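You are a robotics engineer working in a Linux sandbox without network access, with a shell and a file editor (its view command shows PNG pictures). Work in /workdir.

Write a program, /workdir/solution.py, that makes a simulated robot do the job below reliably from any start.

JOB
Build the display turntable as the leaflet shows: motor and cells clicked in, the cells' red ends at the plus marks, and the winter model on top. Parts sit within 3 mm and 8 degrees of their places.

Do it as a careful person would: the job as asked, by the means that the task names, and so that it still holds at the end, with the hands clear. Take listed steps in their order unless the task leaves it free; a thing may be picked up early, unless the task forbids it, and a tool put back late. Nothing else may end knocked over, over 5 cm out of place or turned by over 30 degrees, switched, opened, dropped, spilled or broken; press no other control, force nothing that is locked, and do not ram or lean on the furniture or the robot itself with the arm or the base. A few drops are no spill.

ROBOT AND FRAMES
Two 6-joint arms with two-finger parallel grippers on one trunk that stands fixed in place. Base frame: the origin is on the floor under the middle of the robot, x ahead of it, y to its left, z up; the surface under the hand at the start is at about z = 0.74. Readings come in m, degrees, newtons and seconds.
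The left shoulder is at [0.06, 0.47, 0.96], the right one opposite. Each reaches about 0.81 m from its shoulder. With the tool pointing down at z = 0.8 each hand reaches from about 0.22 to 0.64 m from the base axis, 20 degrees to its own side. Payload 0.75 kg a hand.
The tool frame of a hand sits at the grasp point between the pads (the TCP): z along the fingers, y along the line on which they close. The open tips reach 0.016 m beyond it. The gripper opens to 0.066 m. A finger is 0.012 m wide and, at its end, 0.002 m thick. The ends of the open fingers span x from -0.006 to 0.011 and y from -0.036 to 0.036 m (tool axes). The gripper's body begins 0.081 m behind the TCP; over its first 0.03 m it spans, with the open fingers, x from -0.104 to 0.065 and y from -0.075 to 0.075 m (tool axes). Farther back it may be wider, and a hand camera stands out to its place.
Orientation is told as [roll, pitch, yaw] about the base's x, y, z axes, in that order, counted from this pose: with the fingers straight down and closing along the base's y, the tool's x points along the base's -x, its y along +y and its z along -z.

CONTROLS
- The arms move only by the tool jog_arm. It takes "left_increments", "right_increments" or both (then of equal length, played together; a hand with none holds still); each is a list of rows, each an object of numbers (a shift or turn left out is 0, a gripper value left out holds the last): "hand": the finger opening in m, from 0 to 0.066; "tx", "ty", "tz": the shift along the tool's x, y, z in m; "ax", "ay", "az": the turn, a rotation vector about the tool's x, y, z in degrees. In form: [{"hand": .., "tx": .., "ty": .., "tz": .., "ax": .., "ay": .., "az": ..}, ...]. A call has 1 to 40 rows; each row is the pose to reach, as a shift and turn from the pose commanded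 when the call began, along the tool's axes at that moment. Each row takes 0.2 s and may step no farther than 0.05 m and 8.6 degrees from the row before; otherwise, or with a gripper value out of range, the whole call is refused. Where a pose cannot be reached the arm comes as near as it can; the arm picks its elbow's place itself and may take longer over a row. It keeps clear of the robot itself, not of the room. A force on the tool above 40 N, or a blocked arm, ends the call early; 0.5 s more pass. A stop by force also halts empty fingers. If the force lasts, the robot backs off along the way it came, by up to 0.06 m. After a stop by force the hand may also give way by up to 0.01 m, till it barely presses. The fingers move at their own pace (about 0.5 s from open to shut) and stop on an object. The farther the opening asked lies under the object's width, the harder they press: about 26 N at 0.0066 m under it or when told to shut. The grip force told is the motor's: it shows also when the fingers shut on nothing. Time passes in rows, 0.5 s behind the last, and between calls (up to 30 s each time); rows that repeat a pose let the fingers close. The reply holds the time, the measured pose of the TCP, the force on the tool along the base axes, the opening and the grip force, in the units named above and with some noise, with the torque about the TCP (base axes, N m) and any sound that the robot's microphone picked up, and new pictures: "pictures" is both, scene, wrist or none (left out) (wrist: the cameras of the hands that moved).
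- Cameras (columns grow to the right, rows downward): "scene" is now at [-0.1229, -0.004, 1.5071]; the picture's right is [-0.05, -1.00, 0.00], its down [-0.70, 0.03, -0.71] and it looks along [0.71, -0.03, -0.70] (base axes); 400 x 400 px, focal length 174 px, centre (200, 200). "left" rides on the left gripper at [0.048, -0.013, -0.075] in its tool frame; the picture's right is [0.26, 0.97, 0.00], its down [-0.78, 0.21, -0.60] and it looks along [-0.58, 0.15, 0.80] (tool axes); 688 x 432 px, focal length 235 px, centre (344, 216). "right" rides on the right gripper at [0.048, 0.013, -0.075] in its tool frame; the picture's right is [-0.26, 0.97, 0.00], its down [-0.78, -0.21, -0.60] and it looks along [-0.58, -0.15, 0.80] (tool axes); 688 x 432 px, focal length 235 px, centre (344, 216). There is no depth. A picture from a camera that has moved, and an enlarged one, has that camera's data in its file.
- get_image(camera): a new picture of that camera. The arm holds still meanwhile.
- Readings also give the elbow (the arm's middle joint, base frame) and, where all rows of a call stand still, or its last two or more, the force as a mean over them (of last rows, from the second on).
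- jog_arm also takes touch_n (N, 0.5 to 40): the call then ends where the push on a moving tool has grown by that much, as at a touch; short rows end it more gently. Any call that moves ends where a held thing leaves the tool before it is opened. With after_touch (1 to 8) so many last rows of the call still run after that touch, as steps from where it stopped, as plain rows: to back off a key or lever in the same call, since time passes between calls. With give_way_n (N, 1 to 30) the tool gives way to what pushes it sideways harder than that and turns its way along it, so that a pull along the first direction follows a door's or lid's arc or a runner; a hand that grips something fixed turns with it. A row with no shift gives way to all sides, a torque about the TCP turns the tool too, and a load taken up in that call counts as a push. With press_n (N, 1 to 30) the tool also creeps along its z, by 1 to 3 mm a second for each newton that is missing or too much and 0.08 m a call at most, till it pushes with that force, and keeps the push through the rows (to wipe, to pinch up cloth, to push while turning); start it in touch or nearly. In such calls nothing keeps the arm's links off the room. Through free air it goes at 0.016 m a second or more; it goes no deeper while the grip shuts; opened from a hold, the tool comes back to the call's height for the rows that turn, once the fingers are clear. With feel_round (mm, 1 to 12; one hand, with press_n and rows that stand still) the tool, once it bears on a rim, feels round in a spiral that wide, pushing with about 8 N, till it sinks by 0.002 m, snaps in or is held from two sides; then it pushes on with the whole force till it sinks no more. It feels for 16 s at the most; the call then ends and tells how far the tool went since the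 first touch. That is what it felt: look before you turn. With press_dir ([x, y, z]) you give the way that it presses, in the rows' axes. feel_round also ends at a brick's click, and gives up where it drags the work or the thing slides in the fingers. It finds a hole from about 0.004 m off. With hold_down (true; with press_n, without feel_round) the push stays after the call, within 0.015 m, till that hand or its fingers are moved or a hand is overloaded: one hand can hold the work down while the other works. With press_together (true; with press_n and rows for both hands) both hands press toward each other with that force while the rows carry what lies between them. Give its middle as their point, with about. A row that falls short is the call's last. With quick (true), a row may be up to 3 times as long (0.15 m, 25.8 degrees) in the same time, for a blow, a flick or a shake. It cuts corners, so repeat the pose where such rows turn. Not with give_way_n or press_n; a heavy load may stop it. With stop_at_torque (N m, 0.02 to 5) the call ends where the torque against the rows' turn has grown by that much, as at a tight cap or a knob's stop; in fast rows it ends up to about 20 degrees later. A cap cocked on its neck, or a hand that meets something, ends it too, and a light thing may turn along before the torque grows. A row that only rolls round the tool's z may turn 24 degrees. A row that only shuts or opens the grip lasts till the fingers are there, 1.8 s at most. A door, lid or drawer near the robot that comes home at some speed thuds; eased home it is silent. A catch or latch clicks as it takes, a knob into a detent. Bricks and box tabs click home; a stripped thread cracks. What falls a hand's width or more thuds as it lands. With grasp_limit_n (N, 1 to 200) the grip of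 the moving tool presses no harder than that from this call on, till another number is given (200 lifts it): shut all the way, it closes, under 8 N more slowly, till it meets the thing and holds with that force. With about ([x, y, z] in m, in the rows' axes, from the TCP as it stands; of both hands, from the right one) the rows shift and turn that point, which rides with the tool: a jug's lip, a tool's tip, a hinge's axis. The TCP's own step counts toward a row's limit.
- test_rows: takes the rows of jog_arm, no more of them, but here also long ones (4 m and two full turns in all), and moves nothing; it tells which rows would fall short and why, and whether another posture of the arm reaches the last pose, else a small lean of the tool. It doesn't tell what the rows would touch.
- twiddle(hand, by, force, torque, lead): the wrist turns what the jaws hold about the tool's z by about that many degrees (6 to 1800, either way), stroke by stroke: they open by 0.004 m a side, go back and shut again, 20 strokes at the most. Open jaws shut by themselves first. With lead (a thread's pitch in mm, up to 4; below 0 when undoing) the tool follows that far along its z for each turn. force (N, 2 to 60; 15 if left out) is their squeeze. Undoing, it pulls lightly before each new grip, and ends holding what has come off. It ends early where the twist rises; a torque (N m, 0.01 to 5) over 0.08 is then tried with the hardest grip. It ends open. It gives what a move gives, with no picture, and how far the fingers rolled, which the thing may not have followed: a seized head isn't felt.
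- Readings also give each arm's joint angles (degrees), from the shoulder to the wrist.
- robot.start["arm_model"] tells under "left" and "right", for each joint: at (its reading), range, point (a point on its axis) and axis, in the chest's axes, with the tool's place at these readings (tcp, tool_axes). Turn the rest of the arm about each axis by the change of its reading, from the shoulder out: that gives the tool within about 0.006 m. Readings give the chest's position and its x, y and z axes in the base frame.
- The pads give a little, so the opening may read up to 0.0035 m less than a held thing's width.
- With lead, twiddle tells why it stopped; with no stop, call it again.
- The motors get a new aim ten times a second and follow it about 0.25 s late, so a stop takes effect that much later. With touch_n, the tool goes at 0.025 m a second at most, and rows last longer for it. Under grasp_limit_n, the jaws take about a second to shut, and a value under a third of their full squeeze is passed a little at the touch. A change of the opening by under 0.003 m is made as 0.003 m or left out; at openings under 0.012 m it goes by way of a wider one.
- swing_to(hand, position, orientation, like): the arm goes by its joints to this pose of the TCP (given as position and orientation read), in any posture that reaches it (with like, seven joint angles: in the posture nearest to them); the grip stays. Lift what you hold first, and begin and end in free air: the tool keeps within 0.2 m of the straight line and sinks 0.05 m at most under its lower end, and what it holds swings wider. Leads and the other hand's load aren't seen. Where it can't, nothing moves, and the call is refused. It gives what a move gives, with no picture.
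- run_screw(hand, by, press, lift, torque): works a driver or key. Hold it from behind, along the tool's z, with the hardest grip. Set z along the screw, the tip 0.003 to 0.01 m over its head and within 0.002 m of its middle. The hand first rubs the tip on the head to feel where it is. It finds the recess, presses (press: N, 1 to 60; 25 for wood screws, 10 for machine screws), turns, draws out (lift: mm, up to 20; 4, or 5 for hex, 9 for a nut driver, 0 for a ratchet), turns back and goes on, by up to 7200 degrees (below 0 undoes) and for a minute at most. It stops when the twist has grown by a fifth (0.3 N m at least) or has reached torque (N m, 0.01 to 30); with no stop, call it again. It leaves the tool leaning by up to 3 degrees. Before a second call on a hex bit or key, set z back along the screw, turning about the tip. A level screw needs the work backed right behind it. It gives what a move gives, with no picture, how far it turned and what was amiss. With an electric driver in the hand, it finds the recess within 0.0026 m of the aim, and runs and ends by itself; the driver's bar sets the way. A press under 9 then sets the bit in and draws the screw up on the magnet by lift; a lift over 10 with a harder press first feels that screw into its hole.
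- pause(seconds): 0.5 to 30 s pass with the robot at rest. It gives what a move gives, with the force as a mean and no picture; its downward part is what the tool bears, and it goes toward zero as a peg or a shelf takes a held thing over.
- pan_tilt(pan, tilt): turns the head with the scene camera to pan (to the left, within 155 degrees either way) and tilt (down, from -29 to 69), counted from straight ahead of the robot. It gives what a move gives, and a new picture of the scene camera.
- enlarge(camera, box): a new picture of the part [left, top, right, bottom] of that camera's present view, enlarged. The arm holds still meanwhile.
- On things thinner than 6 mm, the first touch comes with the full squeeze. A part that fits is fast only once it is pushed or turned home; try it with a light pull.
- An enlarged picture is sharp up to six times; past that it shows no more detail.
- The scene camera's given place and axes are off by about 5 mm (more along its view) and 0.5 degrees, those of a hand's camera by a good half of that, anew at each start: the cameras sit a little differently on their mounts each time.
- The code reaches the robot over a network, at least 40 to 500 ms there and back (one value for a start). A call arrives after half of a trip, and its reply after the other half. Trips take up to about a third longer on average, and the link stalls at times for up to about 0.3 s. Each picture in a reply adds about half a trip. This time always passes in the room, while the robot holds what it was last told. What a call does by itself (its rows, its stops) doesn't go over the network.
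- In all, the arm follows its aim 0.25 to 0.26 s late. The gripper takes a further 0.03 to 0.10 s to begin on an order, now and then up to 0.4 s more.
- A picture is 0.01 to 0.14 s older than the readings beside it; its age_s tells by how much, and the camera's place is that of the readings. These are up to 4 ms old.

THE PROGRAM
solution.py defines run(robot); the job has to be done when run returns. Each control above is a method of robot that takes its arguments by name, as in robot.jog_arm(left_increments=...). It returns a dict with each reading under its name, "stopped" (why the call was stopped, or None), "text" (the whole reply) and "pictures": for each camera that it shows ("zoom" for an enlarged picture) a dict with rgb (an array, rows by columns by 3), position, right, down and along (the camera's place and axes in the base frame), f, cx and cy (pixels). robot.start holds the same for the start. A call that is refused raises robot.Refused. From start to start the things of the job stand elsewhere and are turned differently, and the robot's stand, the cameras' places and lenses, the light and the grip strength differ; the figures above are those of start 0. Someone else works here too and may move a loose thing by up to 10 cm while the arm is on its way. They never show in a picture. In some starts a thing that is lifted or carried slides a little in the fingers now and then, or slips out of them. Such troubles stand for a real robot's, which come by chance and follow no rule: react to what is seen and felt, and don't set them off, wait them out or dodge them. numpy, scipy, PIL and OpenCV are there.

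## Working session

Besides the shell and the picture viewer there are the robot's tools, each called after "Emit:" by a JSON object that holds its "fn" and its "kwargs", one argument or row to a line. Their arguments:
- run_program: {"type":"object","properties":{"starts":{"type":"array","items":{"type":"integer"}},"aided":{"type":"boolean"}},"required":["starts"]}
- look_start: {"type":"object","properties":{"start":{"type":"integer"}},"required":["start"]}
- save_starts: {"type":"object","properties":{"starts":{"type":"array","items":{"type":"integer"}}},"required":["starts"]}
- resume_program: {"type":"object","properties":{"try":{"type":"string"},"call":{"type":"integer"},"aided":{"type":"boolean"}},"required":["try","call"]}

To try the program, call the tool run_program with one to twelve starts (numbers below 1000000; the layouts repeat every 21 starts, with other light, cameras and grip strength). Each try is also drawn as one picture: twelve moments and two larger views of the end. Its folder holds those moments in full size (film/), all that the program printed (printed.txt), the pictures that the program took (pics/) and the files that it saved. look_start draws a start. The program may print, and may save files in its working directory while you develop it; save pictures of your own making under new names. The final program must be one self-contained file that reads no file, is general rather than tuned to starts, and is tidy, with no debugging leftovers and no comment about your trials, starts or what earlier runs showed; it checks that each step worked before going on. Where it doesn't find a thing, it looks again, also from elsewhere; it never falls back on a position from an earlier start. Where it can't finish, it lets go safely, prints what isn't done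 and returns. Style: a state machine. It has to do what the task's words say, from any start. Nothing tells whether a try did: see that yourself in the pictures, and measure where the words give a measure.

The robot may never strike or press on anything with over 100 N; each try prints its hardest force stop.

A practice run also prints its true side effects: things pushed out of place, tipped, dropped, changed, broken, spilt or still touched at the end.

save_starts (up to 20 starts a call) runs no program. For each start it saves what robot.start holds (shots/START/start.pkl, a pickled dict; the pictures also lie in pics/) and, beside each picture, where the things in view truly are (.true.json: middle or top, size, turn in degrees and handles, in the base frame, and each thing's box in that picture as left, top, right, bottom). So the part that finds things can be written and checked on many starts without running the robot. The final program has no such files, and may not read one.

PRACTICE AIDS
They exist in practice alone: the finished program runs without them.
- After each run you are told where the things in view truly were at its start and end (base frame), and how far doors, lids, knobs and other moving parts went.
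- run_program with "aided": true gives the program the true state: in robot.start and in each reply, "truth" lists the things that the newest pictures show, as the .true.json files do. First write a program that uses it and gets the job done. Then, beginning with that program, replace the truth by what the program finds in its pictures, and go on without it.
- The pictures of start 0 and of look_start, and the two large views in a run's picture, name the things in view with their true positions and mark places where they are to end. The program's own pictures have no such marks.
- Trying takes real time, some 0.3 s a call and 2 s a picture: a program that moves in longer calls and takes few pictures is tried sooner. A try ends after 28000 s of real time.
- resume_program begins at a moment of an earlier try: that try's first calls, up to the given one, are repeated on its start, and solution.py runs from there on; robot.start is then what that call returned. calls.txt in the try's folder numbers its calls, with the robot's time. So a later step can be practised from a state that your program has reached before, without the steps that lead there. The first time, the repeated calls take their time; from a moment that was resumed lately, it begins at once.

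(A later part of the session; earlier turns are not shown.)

```bash
cd /workdir; ls; wc -l src/*.py; cat src/g_plan.py
```

```text
dev
pics
runs
shots
solution.py
src
start0
   107 src/a_geometry.py
   160 src/b_shapes.py
   275 src/c_vision.py
    89 src/c_vision2.py
   338 src/d_arm.py
   242 src/e_parts.py
   186 src/f_survey.py
   107 src/g_plan.py
   752 src/h_builder.py
  2256 total


# ---------------------------------------------------------------- planning

def finger_cloud(gap):
    """Points on the outside of the fingers in the grip frame."""
    points = []
    for back in (0, 3, 6, 10, 15, 21, 28, 36, 45, 60, 76):
        low, high = -5 - .355 * back, 5 + min(.2 * back, 11)
        for x, share in zip(np.linspace(low, high, 5 + back // 6), np.linspace(0, 1, 5 + back // 6)):
            points += [(x, side * (gap / MM / 2 + y), -back) for side in (1, -1)
                       for y in (.1 * back, 1.5 + (.28 + .17 * share) * back)]
    return np.array(points) * MM


def hand_cloud(gap):
    """The fingers' points, and more that lie a little outside the hand's body."""
    points = []
    for (low, high), half, back in (((-38, 22), 62, 70), ((25, 70), 36, 74), ((-110, 64), 77, 88)):
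        points += [(x, y, -back) for x in np.linspace(low, high, 8) for y in np.linspace(-half, half, 9)]
    return np.r_[finger_cloud(gap), np.array(points) * MM]


class Relief:
    """The heights of what stands on the table, widened by several margins (in millimetres)."""

    def __init__(self, things, clutter, table):
        self.table = table
        self.tops = np.maximum(heights([thing.body for thing in things], table, CORNER, EXTENT)[0], clutter)
        self.tops[-1], self.tops[:, -1] = .3, .3  # Anything may stand beyond the surveyed part of the table.
        self.widened = {margin: table + cv2.dilate(self.tops, disc(margin)) for margin in (1, 3, 6)}
        self.widened[18] = table + cv2.dilate(self.tops, np.ones((37, 37)))
        self.distances = cv2.distanceTransform((self.tops < 2 * MM).astype(np.uint8), cv2.DIST_L2, 5) * MM

    @staticmethod
    def at(layer, points):
        pixels = np.round((points[:, :2] - CORNER) * (1, -1) / MM).astype(int)
        columns, rows = np.clip(pixels, 0, np.array(EXTENT) - 1).T
        return layer[rows, columns]

    def room(self, points, margin):
        """How far the lowest of the points is above what lies under it."""
        return (points[:, 2] - self.at(self.widened[margin], points)).min()

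    def tightness(self, points):
        """A cost for how near the points come to anything."""
        costs = {6: 0, 3: 1.5, 1: 5}
        return next((cost for margin, cost in costs.items() if self.room(points, margin) > .5 * MM), np.inf)

    def free(self, places):
        """The distance from each place to the nearest thing."""
        return self.at(self.distances, places)


def off_way(places, start, end):
    """The level distances of places from the straight way between two others."""
    way, places = (end - start)[..., :2], (places - start)[..., :2]
    share = np.clip((places * way).sum(-1) / np.maximum(norm(way) ** 2, 1e-9), 0, 1)
    return norm(places - share[..., None] * way)


def easiest(arm, poses, gap, relief, offset=0., limit=np.inf):
    """Of these poses of the hand the one that the arm takes with the most ease and room: its cost and index."""
    cloud, best = hand_cloud(gap), (limit, None)
    for stretch, index in sorted((arm.stretch(pose), index) for index, pose in enumerate(poses)):
        pose, cost = poses[index], (max(stretch - .55, 0) / .025) ** 2 + max(.3 - stretch, 0) / .025
        if stretch > EASY_STRETCH or cost >= best[0]:
            continue
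        cost += relief.tightness(carry(pose, cloud) + offset)
        cost += 4 * sum(norm(difference(pose, failed) / spread(14, 12)) < 1 for failed in arm.failed_picks)
        joints = arm.solve(pose) if cost < best[0] else None
        if joints is not None and arm.solve(shifted(pose, Z * .05), joints) is not None:
            spare = np.minimum(joints - arm.limits[:, 0], arm.limits[:, 1] - joints)
            cost += abs(joints[5]) / 5 + abs(joints[3]) / (45 * DEG) + max(3 - joints[4] / (15 * DEG), 0)
            cost += np.maximum(1 - spare / (12 * DEG), 0).sum() * 3
            if cost < best[0] and spare.min() > .6 * DEG:
                best = cost, index
    return best if best[1] is not None else (np.inf, None)


@dataclass
class Plan:
    """How one arm takes a thing to one of its targets."""
    cost: float
    arm: Arm
    grip: Grip
    pick: np.ndarray


def plan_move(arms, thing, relief, targets=(), seating=False, offset=0.):
    """The cheapest plan that takes the thing up and, if there are targets, to one of them; or None."""
    best, sunken = None, relief.table - carry(thing.pose, thing.kind.shape.corners)[:, 2].min()
    for grip, arm in itertools.product(thing.kind.grips, arms):
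        limit = (best.cost if best else np.inf) - grip.cost
        if limit <= 0:
            break
        if seating and abs(grip.pitch) > grip.hold.lean:
            continue
        pose = flat(*thing.middle, heading(thing.pose[:3, 0])) if grip.hold.as_ball else thing.pose
        picks = [pose @ twin @ grip.pose for twin in grip.twins]
        cost, index = easiest(arm, picks, grip.hold.opening, relief, offset + Z * max(sunken, 0), limit)
        if targets and cost < limit:
            places = [target @ grip.pose for target in targets]
            cost += easiest(arm, places, (grip.hold.width + 7) * MM, relief, 0., limit - cost)[0]
        if cost < limit:
            best = Plan(grip.cost + cost, arm, grip, picks[index])
    return best
```

```bash
cd /workdir; cat src/h_builder.py | head -520
```

```text
# ---------------------------------------------------------------- the state machine

class State(enum.Enum):
    """Each state is the Builder's method of that name, which gives the next; a Trouble leads to RECOVER."""
    SURVEY = enum.auto()     # -> CALIBRATE, CHOOSE
    CALIBRATE = enum.auto()  # -> CHOOSE, SURVEY
    CHOOSE = enum.auto()     # -> FETCH, EXAMINE, SEARCH, INSPECT, DONE
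    EXAMINE = enum.auto()    # -> FETCH
    SEARCH = enum.auto()     # -> CHOOSE
    FETCH = enum.auto()      # -> GRASP, PRESS, CHOOSE
    GRASP = enum.auto()      # -> CARRY, SET_DOWN, DRAG, GRASP, FETCH
    DRAG = enum.auto()       # -> CHOOSE
    SET_DOWN = enum.auto()   # -> CHOOSE
    CARRY = enum.auto()      # -> LINE_UP
    LINE_UP = enum.auto()    # -> SEAT, LINE_UP, CARRY
    SEAT = enum.auto()       # -> PRESS, LINE_UP
    PRESS = enum.auto()      # -> CHECK
    CHECK = enum.auto()      # -> CHOOSE
    INSPECT = enum.auto()    # -> CHOOSE
    RECOVER = enum.auto()    # -> SURVEY, SET_DOWN, CHECK
    GIVE_UP = enum.auto()    # -> DONE
    DONE = enum.auto()


@dataclass
class Job:
    """A thing to be taken to its step's seat or, without a step, to a spot on the table."""
    thing: Thing
    plan: Plan
    step: Step = None
    spot: np.ndarray = None
    tipped: float = 0.
    gripped: bool = False
    seat: np.ndarray = None
    goal: np.ndarray = None
    aside: np.ndarray = None
    tries: int = 0
    rescues: int = 0
    misses: list = field(default_factory=list)

    @property
    def arm(self):
        return self.plan.arm

    @property
    def kind(self):
        return self.thing.kind

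    def count_try(self):
        self.tries += 1
        if self.tries > 40:
            raise Trouble(f'no headway is made with the {self.kind.name}')


def first(options):
    return next(filter(None, options), None)


def grid(xs, ys, height):
    return np.array([(x, y, height) for x in xs for y in ys])


class Builder:
    """The state machine, and what it knows of the things."""

    def __init__(self, robot):
        self.robot = robot
        self.left, self.right = self.arms = [Arm(robot, side) for side in ('left', 'right')]
        self.calibration = Calibration(self.arms, .74)
        self.correction, self.base_in_scene, self.calibrated = np.zeros(3), None, False
        self.loose, self.clutter, self.doubted = [], 0., []
        self.done, self.clicked, self.job = [], [], None
        self.inspected = False

    def run(self):
        """Goes from state to state; gives up after too many attempts with the same number of parts in place."""
        state, attempts = State.SURVEY, [0] * (len(STEPS) + 1)
        while state is not State.DONE:
            attempts[len(self.done)] += state in (State.SURVEY, State.CHOOSE, State.RECOVER)
            if max(attempts) > 45:
                state = State.GIVE_UP
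            try:
                state = getattr(self, state.name.lower())()
            except (Trouble, self.robot.Refused, *BAD_DATA) as trouble:
                print(f'{state.name.lower()}: {trouble}')
                state = State.DONE if state is State.GIVE_UP else State.RECOVER

    # What is known

    @property
    def table(self):
        return self.calibration.table

    @property
    def base(self):
        return self.calibration.base

    @property
    def to_do(self):
        return [step for step in STEPS if step not in self.done]

    def lying_about(self, kind):
        return [thing for thing in self.loose if thing.kind is kind]

    def seated(self, base, but=None):
        return [Thing(step.kind, base @ step.seat) for step in self.done if step is not but]

    @property
    def things(self):
        return self.loose + self.seated(self.base) + [Thing(BASE, self.base)]

    def relief(self, without=()):
        things = [thing for thing in self.things if thing not in without and thing.kind not in without]
        return Relief(things, self.clutter, self.table)

    def explain_clutter(self, thing):
        """An unknown thing where the hands have now found a part was that part."""
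        there = norm(table_points(self.table) - thing.middle) < thing.kind.radius + .035
        self.clutter = self.clutter * ~(there & np.isclose(self.clutter, UNKNOWN))

    def clear_above(self, pose):
        """The hand's pose, raised till the fingers can open and shut over the things there."""
        cloud = np.concatenate([finger_cloud(gap) for gap in np.linspace(0, OPEN, 7)])
        return shifted(pose, Z * max(9 * MM - Relief(self.things, 0., self.table).room(carry(pose, cloud), 6), 0))

    def carried(self, arm):
        job = self.job
        return [Thing(job.kind, arm.pose @ arm.held)] if job and job.gripped and job.arm is arm else []

    def grounds(self, pose):
        """The heights on which a thing at this place may lie."""
        gap = apart(pose, self.base) - BASE.radius
        return self.table + np.array([0] * int(gap > -.008) + [8, 16, 24, 32, 40] * int(gap < .008)) * MM

    def agrees(self, surveyed, distance):
        """Whether the survey has the base about where the hands saw it last."""
        return norm(difference(self.base, surveyed) / spread(8, distance / MM)) < 1

    def align_survey(self, surveyed):
        """Shifts all that the survey has found, so that its base is where the hands see it."""
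        shift = difference(self.base, surveyed)[3:]
        self.correction = self.correction + shift
        for thing in self.loose:
            thing.pose = shifted(thing.pose, shift)
        self.clutter = ndimage.shift(self.clutter, (-shift[1] / MM, shift[0] / MM), order=0, mode='nearest')
        return State.CHOOSE

    # Moving about

    def park(self, arm):
        pose = frame((.28, .5 * arm.sign, 1.03), TOOL_DOWN)
        if norm(arm.pose[:3, 3] - pose[:3, 3]) > .04:
            self.cross(arm, pose)

    def travel(self, arm, pose, gap=None):
        self.park(self.right if arm is self.left else self.left)
        self.cross(arm, pose, gap)

    def cross(self, arm, pose, gap=None):
        """Up, across over everything on the way, and down to the pose."""
        relief, cloud = self.relief(), hand_cloud(OPEN)
        for thing in self.carried(arm):
            corners = carry(arm.held, thing.kind.shape.corners)
            cloud = np.r_[cloud, corners, (corners + arm.held[:3, 3]) / 2]
        way = [arm.pose_at(joints) for joints in [arm.joints] + arm.line(pose)]
        level = min(max(each[2, 3] - relief.room(carry(each, cloud), 18) for each in way) + .018, self.table + .17)
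        arm.rise(level)
        above = arm.over(pose, level)
        if above is not None:
            arm.move(above, gap)
        arm.move(pose, gap, .03 if above is None else .01)

    def tour(self, arm, target, outlooks):
        """Takes the hand to each outlook on the target that it reaches: a turn, a distance short of it, a height."""
        outward = unit((target - arm.shoulder) * (1, 1, 0))
        relief, cloud = self.relief(), hand_cloud(OPEN)
        for swing, back, height in outlooks:
            back = max(back, (target - arm.shoulder) @ outward - .64)
            swing = np.clip(swing, -50, 50) if back > .09 else swing
            facing = turn(Z * (heading(outward) + swing * DEG)) @ TOOL_DOWN
            for lean in range(0, 33, 4):
                pose = frame(target + Z * height - outward * back, turn(np.cross(outward, Z) * lean * DEG) @ facing)
                reached = arm.stretch(pose) < .585 and arm.solve(pose) is not None
                if reached and relief.room(carry(pose, cloud), 18) > .015:
                    self.travel(arm, pose, OPEN)
                    yield
                    break

    def let_go(self, arm):
        arm.load = 0.
        arm.relax()
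        arm.grip(np.clip(arm.gap + 8 * MM, 16 * MM, OPEN))
        self.job.gripped, arm.held = False, np.eye(4)
        arm.rise(arm.pose[2, 3] + .045)

    def abandon_job(self):
        """Lowers what is still in the hand till it bears, and lets go of it."""
        job = self.job
        if job.gripped and job.arm.gap > 3 * MM and job.kind is not BASE:
            pose = self.carried(job.arm)[0].pose
            with contextlib.suppress(Trouble):
                job.arm.sink(shifted(pose, Z * (self.table - pose[2, 3])), 3 * MM, 5 * MM, np.inf)
        self.let_go(job.arm)
        self.job = None

    # Looking with the hands

    def sight_base(self, arm, unchecked=()):
        """The base as this hand sees it, or the platter on it; the sight also feeds the calibration.

        The parts of the unchecked steps are expected in their seats, but not relied on."""
        if COVER in unchecked:
            return self.base
        view, covered = arm.look(), COVER in self.done
        shape, lift = (PLATTER.shape, COVER.seat) if covered else (BASE.shape, np.eye(4))

        def backdrop(base):
            others = self.seated(base, but=COVER) + [Thing(step.kind, base @ step.seat) for step in unchecked]
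            return Drawing(view, [thing.body for thing in others + self.carried(arm) + [Thing(BASE, base)] * covered])

        def match(base, radius, yaws=(0,)):
            pose = search(backdrop(base), shape, [base @ twist @ lift for twist in turns(Z, yaws)], radius).pose
            for _ in range(2):
                sighting = fit(backdrop(pose @ inverse(lift)), shape, pose, pose, spread(5, 15))
                pose = sighting.pose
            pose = COVER.kind.aligned(pose, base) @ inverse(lift) if covered else pose
            return replace(sighting, pose=pose, score=sighting.score * (sighting.count > 80))

        best = match(self.base, .012)
        if best.score < .78:
            moved = match(self.base, .06)
            level = flat(*moved.pose[:2, 3], self.base[2, 3], heading(self.base[:3, 0]))
            turned = moved if covered else match(level, .008, range(0, 360, 5))
            best = best_of([best, moved, turned])
        if best.score < .6:
            raise Trouble('the base is not where it was')
        if not self.calibration.update(arm, view, best) and best.score > .68:
            self.calibration.base_moved(best.pose)
            self.calibration.update(arm, view, best)
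        return arm.camera(arm.joints) @ inverse(view.pose) @ best.pose

    def look_round_base(self, arm):
        outlooks = (0, .06, .11), (80, .03, .1), (-80, .03, .1), (160, 0, .11), (0, .14, .09)
        for _ in self.tour(arm, self.base[:3, 3], outlooks):
            self.sight_base(arm)

    def sight_fingers(self, arm):
        """Finds the fingers' ends in the hand's own view, and with them how its camera is mounted."""
        for yaw in (0, -50, 50):
            self.travel(arm, frame((.3, .35 * arm.sign, .96), turn(Z * yaw * DEG) @ TOOL_DOWN), OPEN)
            view, shape = arm.look(), fingertips_shape(arm.gap)
            view.screens = []
            backdrop, expected = Drawing(view, []), view.pose @ arm.grip_in_camera
            guesses = [shifted(expected, view.pose[:3, 2] * depth * MM) for depth in range(-12, 13, 4)]
            guesses = [search(backdrop, shape, [guess], .012, level=False).pose for guess in guesses]
            sighting = best_of(fit(backdrop, shape, guess, expected, spread(.1, 4)) for guess in guesses)
            if sighting.score > .85:
                arm.grip_in_camera = inverse(view.pose) @ sighting.pose
                arm.mount = TIPS @ inverse(arm.grip_in_camera)
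                return
        raise Trouble(f'the {arm.side} fingers are not seen')

    @staticmethod
    def close_view(arm, thing, margin):
        """A view enlarged on a thing, so far that it and a margin round it just fit."""
        distance = norm(thing.middle - arm.camera(arm.joints)[:3, 3])
        return arm.look(thing.middle, np.clip(.85 * distance / (thing.kind.radius + margin), 1, 2.2))

    def sight_loose(self, arm, thing, radius):
        """The pose of a thing within the radius of where it was seen: flat on the ground, if that fits."""
        kind = thing.kind
        if kind is BASE:
            return self.sight_base(arm)
        view = self.close_view(arm, thing, radius + .01)
        backdrop = Drawing(view, [other.body for other in self.seated(self.base) + [Thing(BASE, self.base)]])
        places = [np.r_[thing.middle[:2], ground] for ground in self.grounds(thing.pose)]
        guesses = [flat(*places[0], heading(thing.pose[:3, 0])) @ kind.stance(), thing.pose]
        propped = self.relief(without=[thing]).free(thing.middle[None])[0] < kind.radius + .012
        best = Sighting(thing.pose, 0.)
        for guess in guesses[:1 + (norm(difference(*guesses) / spread(3, 2)) > 1)]:
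            swings = range(-36, 37, 12) if radius > .01 and not kind.round_from_above(guess) else (0,)
            poses = [nudged(guess, np.r_[Z * swing * DEG, 0, 0, 0]) for swing in swings]
            sighting = kind.locate(backdrop, poses, radius, propped)
            best = sighting if sighting.score > best.score + .06 else best
        for place in places:
            if best.score < kind.plain:
                sighting = kind.recognise(backdrop, place, max(radius, .012), propped)
                best = sighting if sighting.score > best.score + .06 else best
        if best.score < kind.faint:
            self.doubted.append(Thing(kind, thing.pose))
            raise Trouble(f'the {kind.name} is not where it was seen')
        return kind.aligned(best.pose, thing.pose)

    def sight_held(self, arm):
        """Measures how the part sits between the fingers, where it can only slide along the pads or turn on them."""
        thing = self.carried(arm)[0]
        view = self.close_view(arm, thing, .02)
        view.pose = inverse(arm.grip_in_camera)
        backdrop = Drawing(view, [])

        def likelihood(sighting):
            return sighting.score - norm(difference(sighting.pose, arm.held) / spread(200, 50))

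        best = thing.kind.fit(backdrop, arm.held, spread([.3, .5, .3], [3, .1, 2]))
        for slide, tip in ((0, 0), (4, 0), (-4, 0), (0, 12), (0, -12), (8, 0), (-8, 0), (0, 24), (0, -24)):
            start = shifted(frame(rotation=turn(Y * tip * DEG)) @ arm.held, X * slide * MM)
            sighting = thing.kind.fit(backdrop, start, spread([.3, 5, .3], [3, .1, 2]))
            best = sighting if likelihood(sighting) > likelihood(best) + .04 else best
            if best.score > thing.kind.plain:
                break
        if best.score < thing.kind.faint:
            raise Trouble(f'the {thing.kind.name} is not seen in the hand')
        arm.held = best.pose

    def check_grip(self):
        job = self.job
        if abs(job.arm.gap / MM - (job.plan.grip.hold.width - 1.3)) > 3.5 + 4 * (job.kind is MODEL):
            raise Trouble(f'the {job.kind.name} is not in the fingers')

    def sits(self, arm, step, base):
        """Whether the hand's camera sees the step's part in its seat."""
        kind, thing = step.kind, Thing(step.kind, base @ step.seat)
        view = self.close_view(arm, thing, .02)
        backdrop = Drawing(view, [other.body for other in self.seated(base, but=step) + [Thing(BASE, base)]])
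        if kind is PLATTER:
            sighting, room = kind.fit(backdrop, kind.search(backdrop, [thing.pose], .012)[0], spread(3, 5)), 3.5 * MM
        else:
            sighting, room = kind.fit(backdrop, thing.pose, spread([.3, .3, 4], [3, 3, .3])), 2.2 * MM
        miss = difference(kind.aligned(sighting.pose, thing.pose), thing.pose)
        tilt = norm(miss[:2]) * kind.radius
        seen = sighting.score > kind.faint and sighting.count >= 40
        return seen and norm(miss[3:]) < room and tilt < 3 * MM and abs(miss[2]) < 5 * DEG

    def not_in_place(self, arm, steps):
        """Those of the steps whose parts are not seen in their seats from any side."""
        outlooks = [(swing, .01, .085 + .045 * (COVER in self.done)) for swing in (0, 90, -90, 160)]
        for _ in self.tour(arm, self.base[:3, 3], outlooks):
            base = self.sight_base(arm, steps)
            steps = [step for step in steps if not self.sits(arm, step, base)]
            if not steps:
                break
        return steps

    # Choosing what to do

    def awkwardness(self, places):
        """How far a base there stands beyond where both arms work on it with upright hands."""
        left, right = (norm((places - arm.shoulder)[..., :2]) for arm in self.arms)
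        return np.maximum(left - .505, right - .575)

    def lift(self, thing, *ignored):
        """A plan that just takes the thing up, or None."""
        return plan_move(self.arms, thing, self.relief(without=[thing, *ignored]))

    def base_job(self):
        """Slides the base towards easy reach, if it stands far off; failing that, off a part that may hold it up."""
        now = self.awkwardness(self.base[:3, 3])
        if COVER in self.done or now < .035:
            return None
        places = grid(np.arange(.28, .56, .005), np.arange(-.14, .18, .005), self.table)
        gains = now - np.maximum(self.awkwardness(places), 0)
        return self.sliding_job(places, gains * (gains > .02)) or first(map(self.backing_job, self.loose))

    def backing_job(self, thing):
        """Slides the base a little away from a thing beside it that cannot be taken."""
        beside = 0 < apart(thing.pose, self.base) - BASE.radius < thing.kind.radius + .03
        if COVER in self.done or not beside or self.lift(thing):
            return None
        places = grid(*self.base[:2, 3:] + np.arange(-.13, .13, .005), self.table)
        clear = norm((places - thing.middle)[:, :2]) > BASE.radius + thing.kind.radius + .035
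        return self.sliding_job(places, (1 - self.awkwardness(places) - norm(places - self.base[:3, 3])) * clear)

    def sliding_job(self, places, gains):
        """Slides the base to the place that gains most, after clearing its way of small parts."""
        base, start = Thing(BASE, self.base), self.base[:3, 3]
        small = [thing for thing in self.loose if thing.kind in SMALL and apart(thing.pose, base.pose) > BASE.radius]
        relief = self.relief(without=(BASE, *SMALL))
        passage = np.min([relief.free(start + share * (places - start)) for share in np.linspace(.1, 1, 10)], 0)
        room = relief.free(places) - BASE.radius
        passable = (passage > min(BASE.radius + .01, relief.free(start[None])[0] - .002)) & (room > .008)
        berths = [min(BASE.radius + thing.kind.radius + .014, norm((thing.middle - start)[:2]) - MM) for thing in small]
        in_way = {thing: off_way(thing.middle, start, places) < berth for thing, berth in zip(small, berths)}
        gains = gains * passable - .012 * sum(in_way.values()) - .1 * np.maximum(.03 - room, 0)
        while gains.max() > 0:
            best = gains.argmax()
            blocker = first(thing for thing in small if in_way[thing][best])
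            if not blocker:
                plan = plan_move(self.arms, base, relief, self.spot_poses(base, places[best]))
                return plan and Job(base, plan, spot=places[best])
            job = self.staging_job(blocker, (start, places[best]))
            if job:
                return job
            gains[in_way[blocker]] = 0
        return None

    def step_job(self):
        """Seats the handiest thing for the next step; failing that brings one nearer, or clears the way to one."""
        step, jobs = self.to_do[0], []
        things, seats = self.lying_about(step.kind), [self.base @ seat for seat in step.seats]
        for thing in things:
            plan = plan_move(self.arms, thing, self.relief(without=[thing]), seats, seating=True)
            jobs += [Job(thing, plan, step)] if plan else []
        if jobs:
            return min(jobs, key=lambda job: job.plan.cost)
        things = sorted(things, key=lambda thing: norm(thing.middle - self.left.shoulder))
        return first(make(thing) for make in (self.staging_job, self.clearing_job) for thing in things)

    def free_spots(self, thing, arm, way=None):
        """Free spots on the table beside a way, first those near the thing, this arm and the one that is to seat it."""
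        places = grid(np.arange(.26, .6, .01), np.arange(-.5, .5, .01), self.table)
        room = self.relief(without=[thing]).free(places)
        room = np.minimum(room, off_way(places, *(way or [self.base[:3, 3]] * 2)) - BASE.radius - .01)
        seater = self.left if thing.kind in SMALL else self.right
        own, other = (norm((places - each.shoulder)[:, :2]) for each in (arm, seater))
        cost = 4 * np.maximum(np.abs(other - .43) - .1, 0) + 6 * np.maximum(own - .62, 0)
        cost += norm((places - thing.middle)[:, :2]) + 3 * np.maximum(thing.kind.radius + .04 - room, 0)
        cost[room < thing.kind.radius + .018] = np.inf
        while np.isfinite(cost.min()):
            place = places[cost.argmin()]
            yield place
            cost[norm(places - place) < .035] = np.inf

    def spot_poses(self, thing, place, tipped=0):
        """The ways in which a thing may be set down at a place.

        The base keeps its direction; a part on its side points to where the hand can come from to right it."""
        yaws = [heading(thing.pose[:3, 0])] if thing.kind is BASE else np.radians(range(0, 360, 15))
        poses = [flat(*place, yaw) @ thing.kind.stance(each) for yaw in yaws for each in {tipped, -tipped}]
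        if tipped < 90:
            return poses
        return sorted(poses, key=lambda pose: abs(norm((carry(pose, Z * .1) - self.left.shoulder)[:2]) - .47))[:16]

    def staging_job(self, thing, way=None):
        """Takes a thing to a free spot.  A fallen motor is turned to settle on its foot, else laid on its side."""
        relief, lift = self.relief(without=[thing]), self.lift(thing)
        places = list(itertools.islice(self.free_spots(thing, lift.arm, way), 30)) if lift else []
        fallen = thing.kind is MOTOR and thing.pose[2, 2] < .5
        for tipped, place in itertools.product((24, 90) if fallen else (0,), places):
            plan = plan_move(self.arms, thing, relief, self.spot_poses(thing, place, tipped))
            if plan:
                return Job(thing, plan, spot=place, tipped=tipped)
        return None

    def clearing_job(self, thing):
        """Moves away a neighbour that keeps the hand from the thing."""
        for other in sorted(self.loose, key=lambda other: apart(other.pose, thing.pose) - other.kind.radius)[:5]:
            lift = other is not thing and self.lift(thing, other)
            if lift:
                return self.staging_job(other, (thing.middle, carry(lift.pick, -Z * .15)))
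        return self.backing_job(thing)

    def targets(self):
        job = self.job
        if job.step:
            return [self.base @ seat for seat in job.step.seats]
        return self.spot_poses(job.thing, job.spot, job.tipped)

    def handiest(self, targets):
        """The index of the target to which the hand brings the part most easily, as it holds it now."""
        arm = self.job.arm
        poses = [target @ inverse(arm.held) for target in targets]
        upright = np.argsort([pose[2, 2] for pose in poses])
        relief = self.relief()
        for lift in (0, 3 * MM, 10 * MM):
            _, index = easiest(arm, [poses[index] for index in upright], arm.gap + 8 * MM, relief, Z * lift)
            if index is not None:
                return upright[index]
        raise Trouble(f'the {self.job.kind.name} cannot be put in place as it is held')

    # The states

    def survey(self):
        """Finds all things with the scene camera, the arms out of the way."""
        for arm in self.arms:
            self.park(arm)
        survey = Survey(mosaic(self.robot, self.table, self.correction), self.table, self.doubted)
        self.loose, self.clutter = survey.take_stock(self.done), survey.clutter()
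        base = survey.base and survey.base.pose
        platter = first(self.lying_about(PLATTER))
        if base is None and platter and self.calibrated:
            felt = survey.view.project(carry(platter.pose, Z * .021))
            platter.pose = frame(survey.view.on_level(felt, (self.base @ STEPS[-1].seat)[2, 3]) - Z * .021)
            if COVER in self.done:
                self.loose.remove(platter)
                base = shifted(self.base, (platter.pose - self.base)[:3, 3] * (1, 1, 0))
            elif apart(platter.pose, self.base) < BASE.radius:
                base = self.base
        if base is None:
            raise Trouble('the base is not found')
        earlier, self.base_in_scene = self.base_in_scene, shifted(base, -self.correction)
        if self.calibrated and (self.agrees(base, .012) or apart(earlier, self.base_in_scene) < 3 * MM):
            return self.align_survey(base)
        self.calibration.base_moved(base)
        return State.CALIBRATE

    def calibrate(self):
        """Both hands look at the base from all sides.  If the survey had it elsewhere, that is repeated."""
        surveyed = self.base
        if not self.calibrated:
            for arm in self.arms:
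                self.sight_fingers(arm)
            self.calibration = Calibration(self.arms, self.table)
            self.calibration.base_moved(surveyed)
        for arm in self.arms[::-1]:
            self.look_round_base(arm)
        self.calibrated = True
        return self.align_survey(surveyed) if self.agrees(surveyed, .02) else State.SURVEY

    def choose(self):
        """Picks the next job: the leaflet's next step, or what has to be moved for it."""
        self.job, self.left.clicked, self.right.clicked = None, False, False
        if not self.to_do:
            return State.DONE
        step = self.to_do[0]
        if step is COVER and not self.inspected:
            return State.INSPECT
        if not self.lying_about(step.kind):
            return State.SEARCH
```

```bash
cd /workdir; sed -n 520,760p src/h_builder.py
```

```text
            return State.SEARCH
        self.job = self.base_job() or self.step_job()
        return State.FETCH if self.job else State.EXAMINE

    def examine(self):
        """Looks from close by at parts for which no grip was found, since they may lie otherwise than it seemed."""
        kind = self.to_do[0].kind
        for thing in self.lying_about(kind):
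            arm = min(self.arms, key=lambda arm: norm(thing.middle - arm.shoulder))
            for _ in self.tour(arm, thing.middle, [(0, .05, .09)]):
                thing.pose = self.sight_loose(arm, thing, .025)
                self.explain_clutter(thing)
        self.job = self.step_job()
        if not self.job:
            raise Trouble(f'the {kind.name} cannot be taken where it lies')
        return State.FETCH

    def search(self):
        """Looks with the hands for a part that the scene camera does not show: in its seat, then all over the table."""
        step = self.to_do[0]
        if not step.clicks and not self.not_in_place(self.right, [step]):
            self.done.append(step)
            return State.CHOOSE
        targets = [self.base[:3, 3], *grid((.32, .55), (.4, .13), self.table)]
        targets += list(grid((.32, .55), (-.13, -.4), self.table))
        for target, arm in zip(targets, [self.left] * 5 + [self.right] * 4):
            for _ in self.tour(arm, target, ((0, .06, .19), (160, -.04, .19))):
                survey = Survey(from_above(arm.look(), self.table), self.table, self.doubted)
                survey.base = Thing(BASE, self.base)
                survey.known.append(survey.base.body)
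                survey.explain(self.loose + self.seated(self.base), 4)
                found = survey.find(step.kind, 1)
                if found:
                    self.loose += found
                    self.explain_clutter(found[0])
                    return State.CHOOSE
        raise Trouble(f'no {step.kind.name} is found')

    def fetch(self):
        """Brings the hand over the thing, looks at it, and plans the grip anew."""
        job = self.job
        arm, thing, expected = job.arm, job.thing, job.thing.pose
        job.count_try()
        self.travel(arm, shifted(self.clear_above(job.plan.pick), Z * .03), OPEN)
        thing.pose = self.sight_loose(arm, thing, .025)
        for step in self.to_do:
            if step.kind is job.kind and apart(self.base @ step.seat, thing.pose) < .008 and \
                    self.sits(arm, step, self.sight_base(arm, [step])):
                self.loose.remove(thing)
                job.step, arm.clicked = step, False
                return State.PRESS
        near = norm(difference(thing.pose, expected) / spread(15, 12)) < 1
        if not near:
            self.explain_clutter(thing)
        offset = (expected - thing.pose)[:3, 3] * (1, 1, 0) * near
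        relief = self.relief(without=[BASE if job.kind is BASE else thing])
        plan = plan_move([arm], thing, relief, self.targets(), job.step is not None, offset)
        job.plan = plan or replace(job.plan, pick=thing.pose @ inverse(expected) @ job.plan.pick)
        if not plan and (not near or arm.solve(job.plan.pick) is None):
            return State.CHOOSE
        if norm(difference(job.plan.pick, arm.pose)[:3]) > 20 * DEG:
            self.travel(arm, shifted(self.clear_above(job.plan.pick), Z * .005))
        return State.GRASP

    def grasp(self):
        """Looks once more from just over the thing, takes it, and checks the opening."""
        job = self.job
        arm, thing, grip = job.arm, job.thing, job.plan.grip
        job.count_try()
        arm.settle(self.clear_above(job.plan.pick), 2 * MM, 3 * MM)
        expected, thing.pose = thing.pose, self.sight_loose(arm, thing, .008)
        pick = job.plan.pick = thing.pose @ inverse(expected) @ job.plan.pick
        change = norm(difference(thing.pose, expected) / spread(8, 4))
        if change > 1:
            return State.FETCH if change > 2.5 else State.GRASP
        arm.grip(grip.hold.opening)
        arm.sink(pick, -7 * MM, 6 * MM)
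        if arm.sink(pick) > 3.5 * MM:
            raise Trouble(f'the fingers do not get down round the {job.kind.name}')
        arm.settle(pick, 1.5 * MM, 1.8 * MM)
        arm.grip(0.)
        self.check_grip()
        planned = inverse(grip.pose)
        arm.held = nudged(planned, difference(inverse(arm.pose) @ pick @ planned, planned) * (0, 1, 0, 1, 0, 1))
        job.gripped, job.tries, arm.load, arm.clicked = True, 0, job.kind.weight, False
        if job.kind is BASE:
            return State.DRAG
        self.loose.remove(thing)
        arm.rise(arm.pose[2, 3] + .015)
        self.check_grip()
        return State.CARRY if job.step else State.SET_DOWN

    def drag(self):
        """Slides the base by its spindle."""
        job, start = self.job, self.job.arm.pose
        job.arm.move(shifted(start, (job.spot - self.base[:3, 3]) * (1, 1, 0)), stride=.01)
        self.calibration.base_moved(shifted(self.base, (job.arm.pose - start)[:3, 3]))
        self.let_go(job.arm)
        for arm in sorted(self.arms, key=lambda arm: arm is not job.arm):
            self.look_round_base(arm)
        return State.CHOOSE

    def set_down(self):
        """Puts the part on its spot on the table."""
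        job, targets = self.job, self.targets()
        arm, goal = job.arm, targets[self.handiest(targets)]
        self.travel(arm, shifted(goal, Z * .015) @ inverse(arm.held))
        self.check_grip()
        if arm.sink(goal, 6 * MM, guided=4 * MM) > 8 * MM:
            raise Trouble(f'something is under the {job.kind.name}')
        self.let_go(arm)
        self.loose.append(Thing(job.kind, goal))
        return State.CHOOSE

    def carry(self):
        """Brings the part over its seat."""
        job = self.job
        job.seat = job.step.seats[self.handiest(self.targets())]
        self.travel(job.arm, shifted(self.base @ job.seat, Z * (job.step.entry + .01)) @ inverse(job.arm.held))
        return State.LINE_UP

    def line_up(self):
        """Sees the part and the base together and sets the goal; after misses it lies on a spiral round the seat."""
        job, arm = self.job, self.job.arm
        job.count_try()
        self.check_grip()
        self.sight_held(arm)
        seat = (self.base if job.step is COVER else self.sight_base(arm)) @ job.seat
        # A part that bore too high or too low lies farther along the camera's ray than it seems, or less far.
        ray, count = seat[:3, 3] + Z * job.step.entry - arm.camera(arm.joints)[:3, 3], len(job.misses)
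        lengths = [miss for miss in job.misses if -2 * MM < miss < 3.5 * MM]
        aside = .8 * MM * max(count - 2, 0) ** .5 * turn(Z * count * 137.5 * DEG) @ X
        job.aside = aside + ray / ray[2] * (np.mean(lengths) if lengths else 0)
        job.goal = shifted(seat, job.aside)
        hover = shifted(job.goal, Z * (job.step.entry + 6 * MM))
        miss = norm(arm.miss(hover) / spread(4, 7))
        if miss > 2.5:
            return State.CARRY
        arm.settle(hover, 2 * MM)
        return State.LINE_UP if miss > 1 else State.SEAT

    def seat(self):
        """Lowers the part into its seat; if it bears too early, lifts it for another try."""
        job, arm, step = self.job, self.job.arm, self.job.step
        height = arm.sink(job.goal, 4 * MM, guided=step.guided)
        if height > step.guided and not arm.clicked:
            job.misses.append(height + job.aside[2] - step.entry)
            arm.nudge(shifted(job.goal, Z * (step.entry + 6 * MM)), MM)
            if len(job.misses) > 10:
                raise Trouble(f'the {job.kind.name} does not go into its seat')
            return State.LINE_UP
        if step.clicks:
            arm.press(22)
        self.let_go(arm)
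        return State.PRESS

    def press(self):
        """Presses on a part that is to click with the fingers' ends, harder each time, till it does."""
        job, arm, step = self.job, self.job.arm, self.job.step
        for force in (27, 36, 46) if step.clicks else ():
            if arm.clicked:
                break
            seat = self.sight_base(arm, [step]) @ step.seat
            top, facing = carry(seat, Z * step.kind.shape.corners[:, 2].max()), arm.pose[:3, :3]
            upright = frame(top, turn(between(facing[:, 2], -Z)) @ facing)
            goal = upright if arm.stretch(upright) < EASY_STRETCH else frame(top, facing)
            arm.move(shifted(goal, Z * .015), 5 * MM, .01)
            if arm.sink(goal, 6 * MM, guided=6 * MM) < 9 * MM:
                arm.press(force)
            arm.rise(top[2] + .04)
        return State.CHECK

    def check(self):
        """A click shows that a part is home; any other has to be seen in its seat."""
        arm, step = self.job.arm, self.job.step
        arm.rise(self.clear_above(arm.pose)[2, 3])
        arm.grip(OPEN)
        if step.clicks and arm.clicked:
            self.clicked.append(step)
        elif not self.sits(arm, step, self.sight_base(arm, [step])) and self.not_in_place(arm, [step]):
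            return self.take_back([step])
        self.done.append(step)
        return State.CHOOSE

    def inspect(self):
        """Looks at all that lies loose in the base before the platter covers it."""
        amiss = self.not_in_place(self.right, [step for step in self.done if step not in self.clicked])
        self.inspected = not amiss
        return self.take_back(amiss)

    def take_back(self, steps):
        """The parts of these steps are not in place; they are first looked for at their seats."""
        for step in steps:
            print(f'the {step.kind.name} does not sit in its seat')
            self.loose.append(Thing(step.kind, self.base @ step.seat))
        self.done = [step for step in self.done if step not in steps]
        return State.CHOOSE

    def recover(self):
        """Puts down what is still in the hand, then looks at the table anew."""
        job = self.job
        if job:
            job.arm.wait()
            if job.step and job.step.clicks and job.arm.clicked:
                self.let_go(job.arm)
                return State.CHECK
            if not job.gripped:
                job.arm.failed_picks.append(job.plan.pick)
            elif job.arm.gap > 3 * MM and job.kind is not BASE and job.rescues < 3:
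                job.spot = next(itertools.islice(self.free_spots(job.thing, job.arm), 2 * job.rescues, None), None)
                job.step, job.rescues = None, job.rescues + 1
                if job.spot is not None:
                    return State.SET_DOWN
            self.abandon_job()
        return State.SURVEY

    def give_up(self):
        """Tells what is left to do, and lets go."""
        print('Not done:', ', '.join(step.kind.name for step in self.to_do))
        if self.job:
            self.abandon_job()
        return State.DONE


def run(robot):
    builder = Builder(robot)
    builder.run()
    for step in builder.done:
        if step.clicks and step not in builder.clicked:
            print(f'The {step.kind.name} is in its seat, but was not heard to click.')
    for arm in builder.arms:
        with contextlib.suppress(Trouble, robot.Refused):
            builder.park(arm)
```

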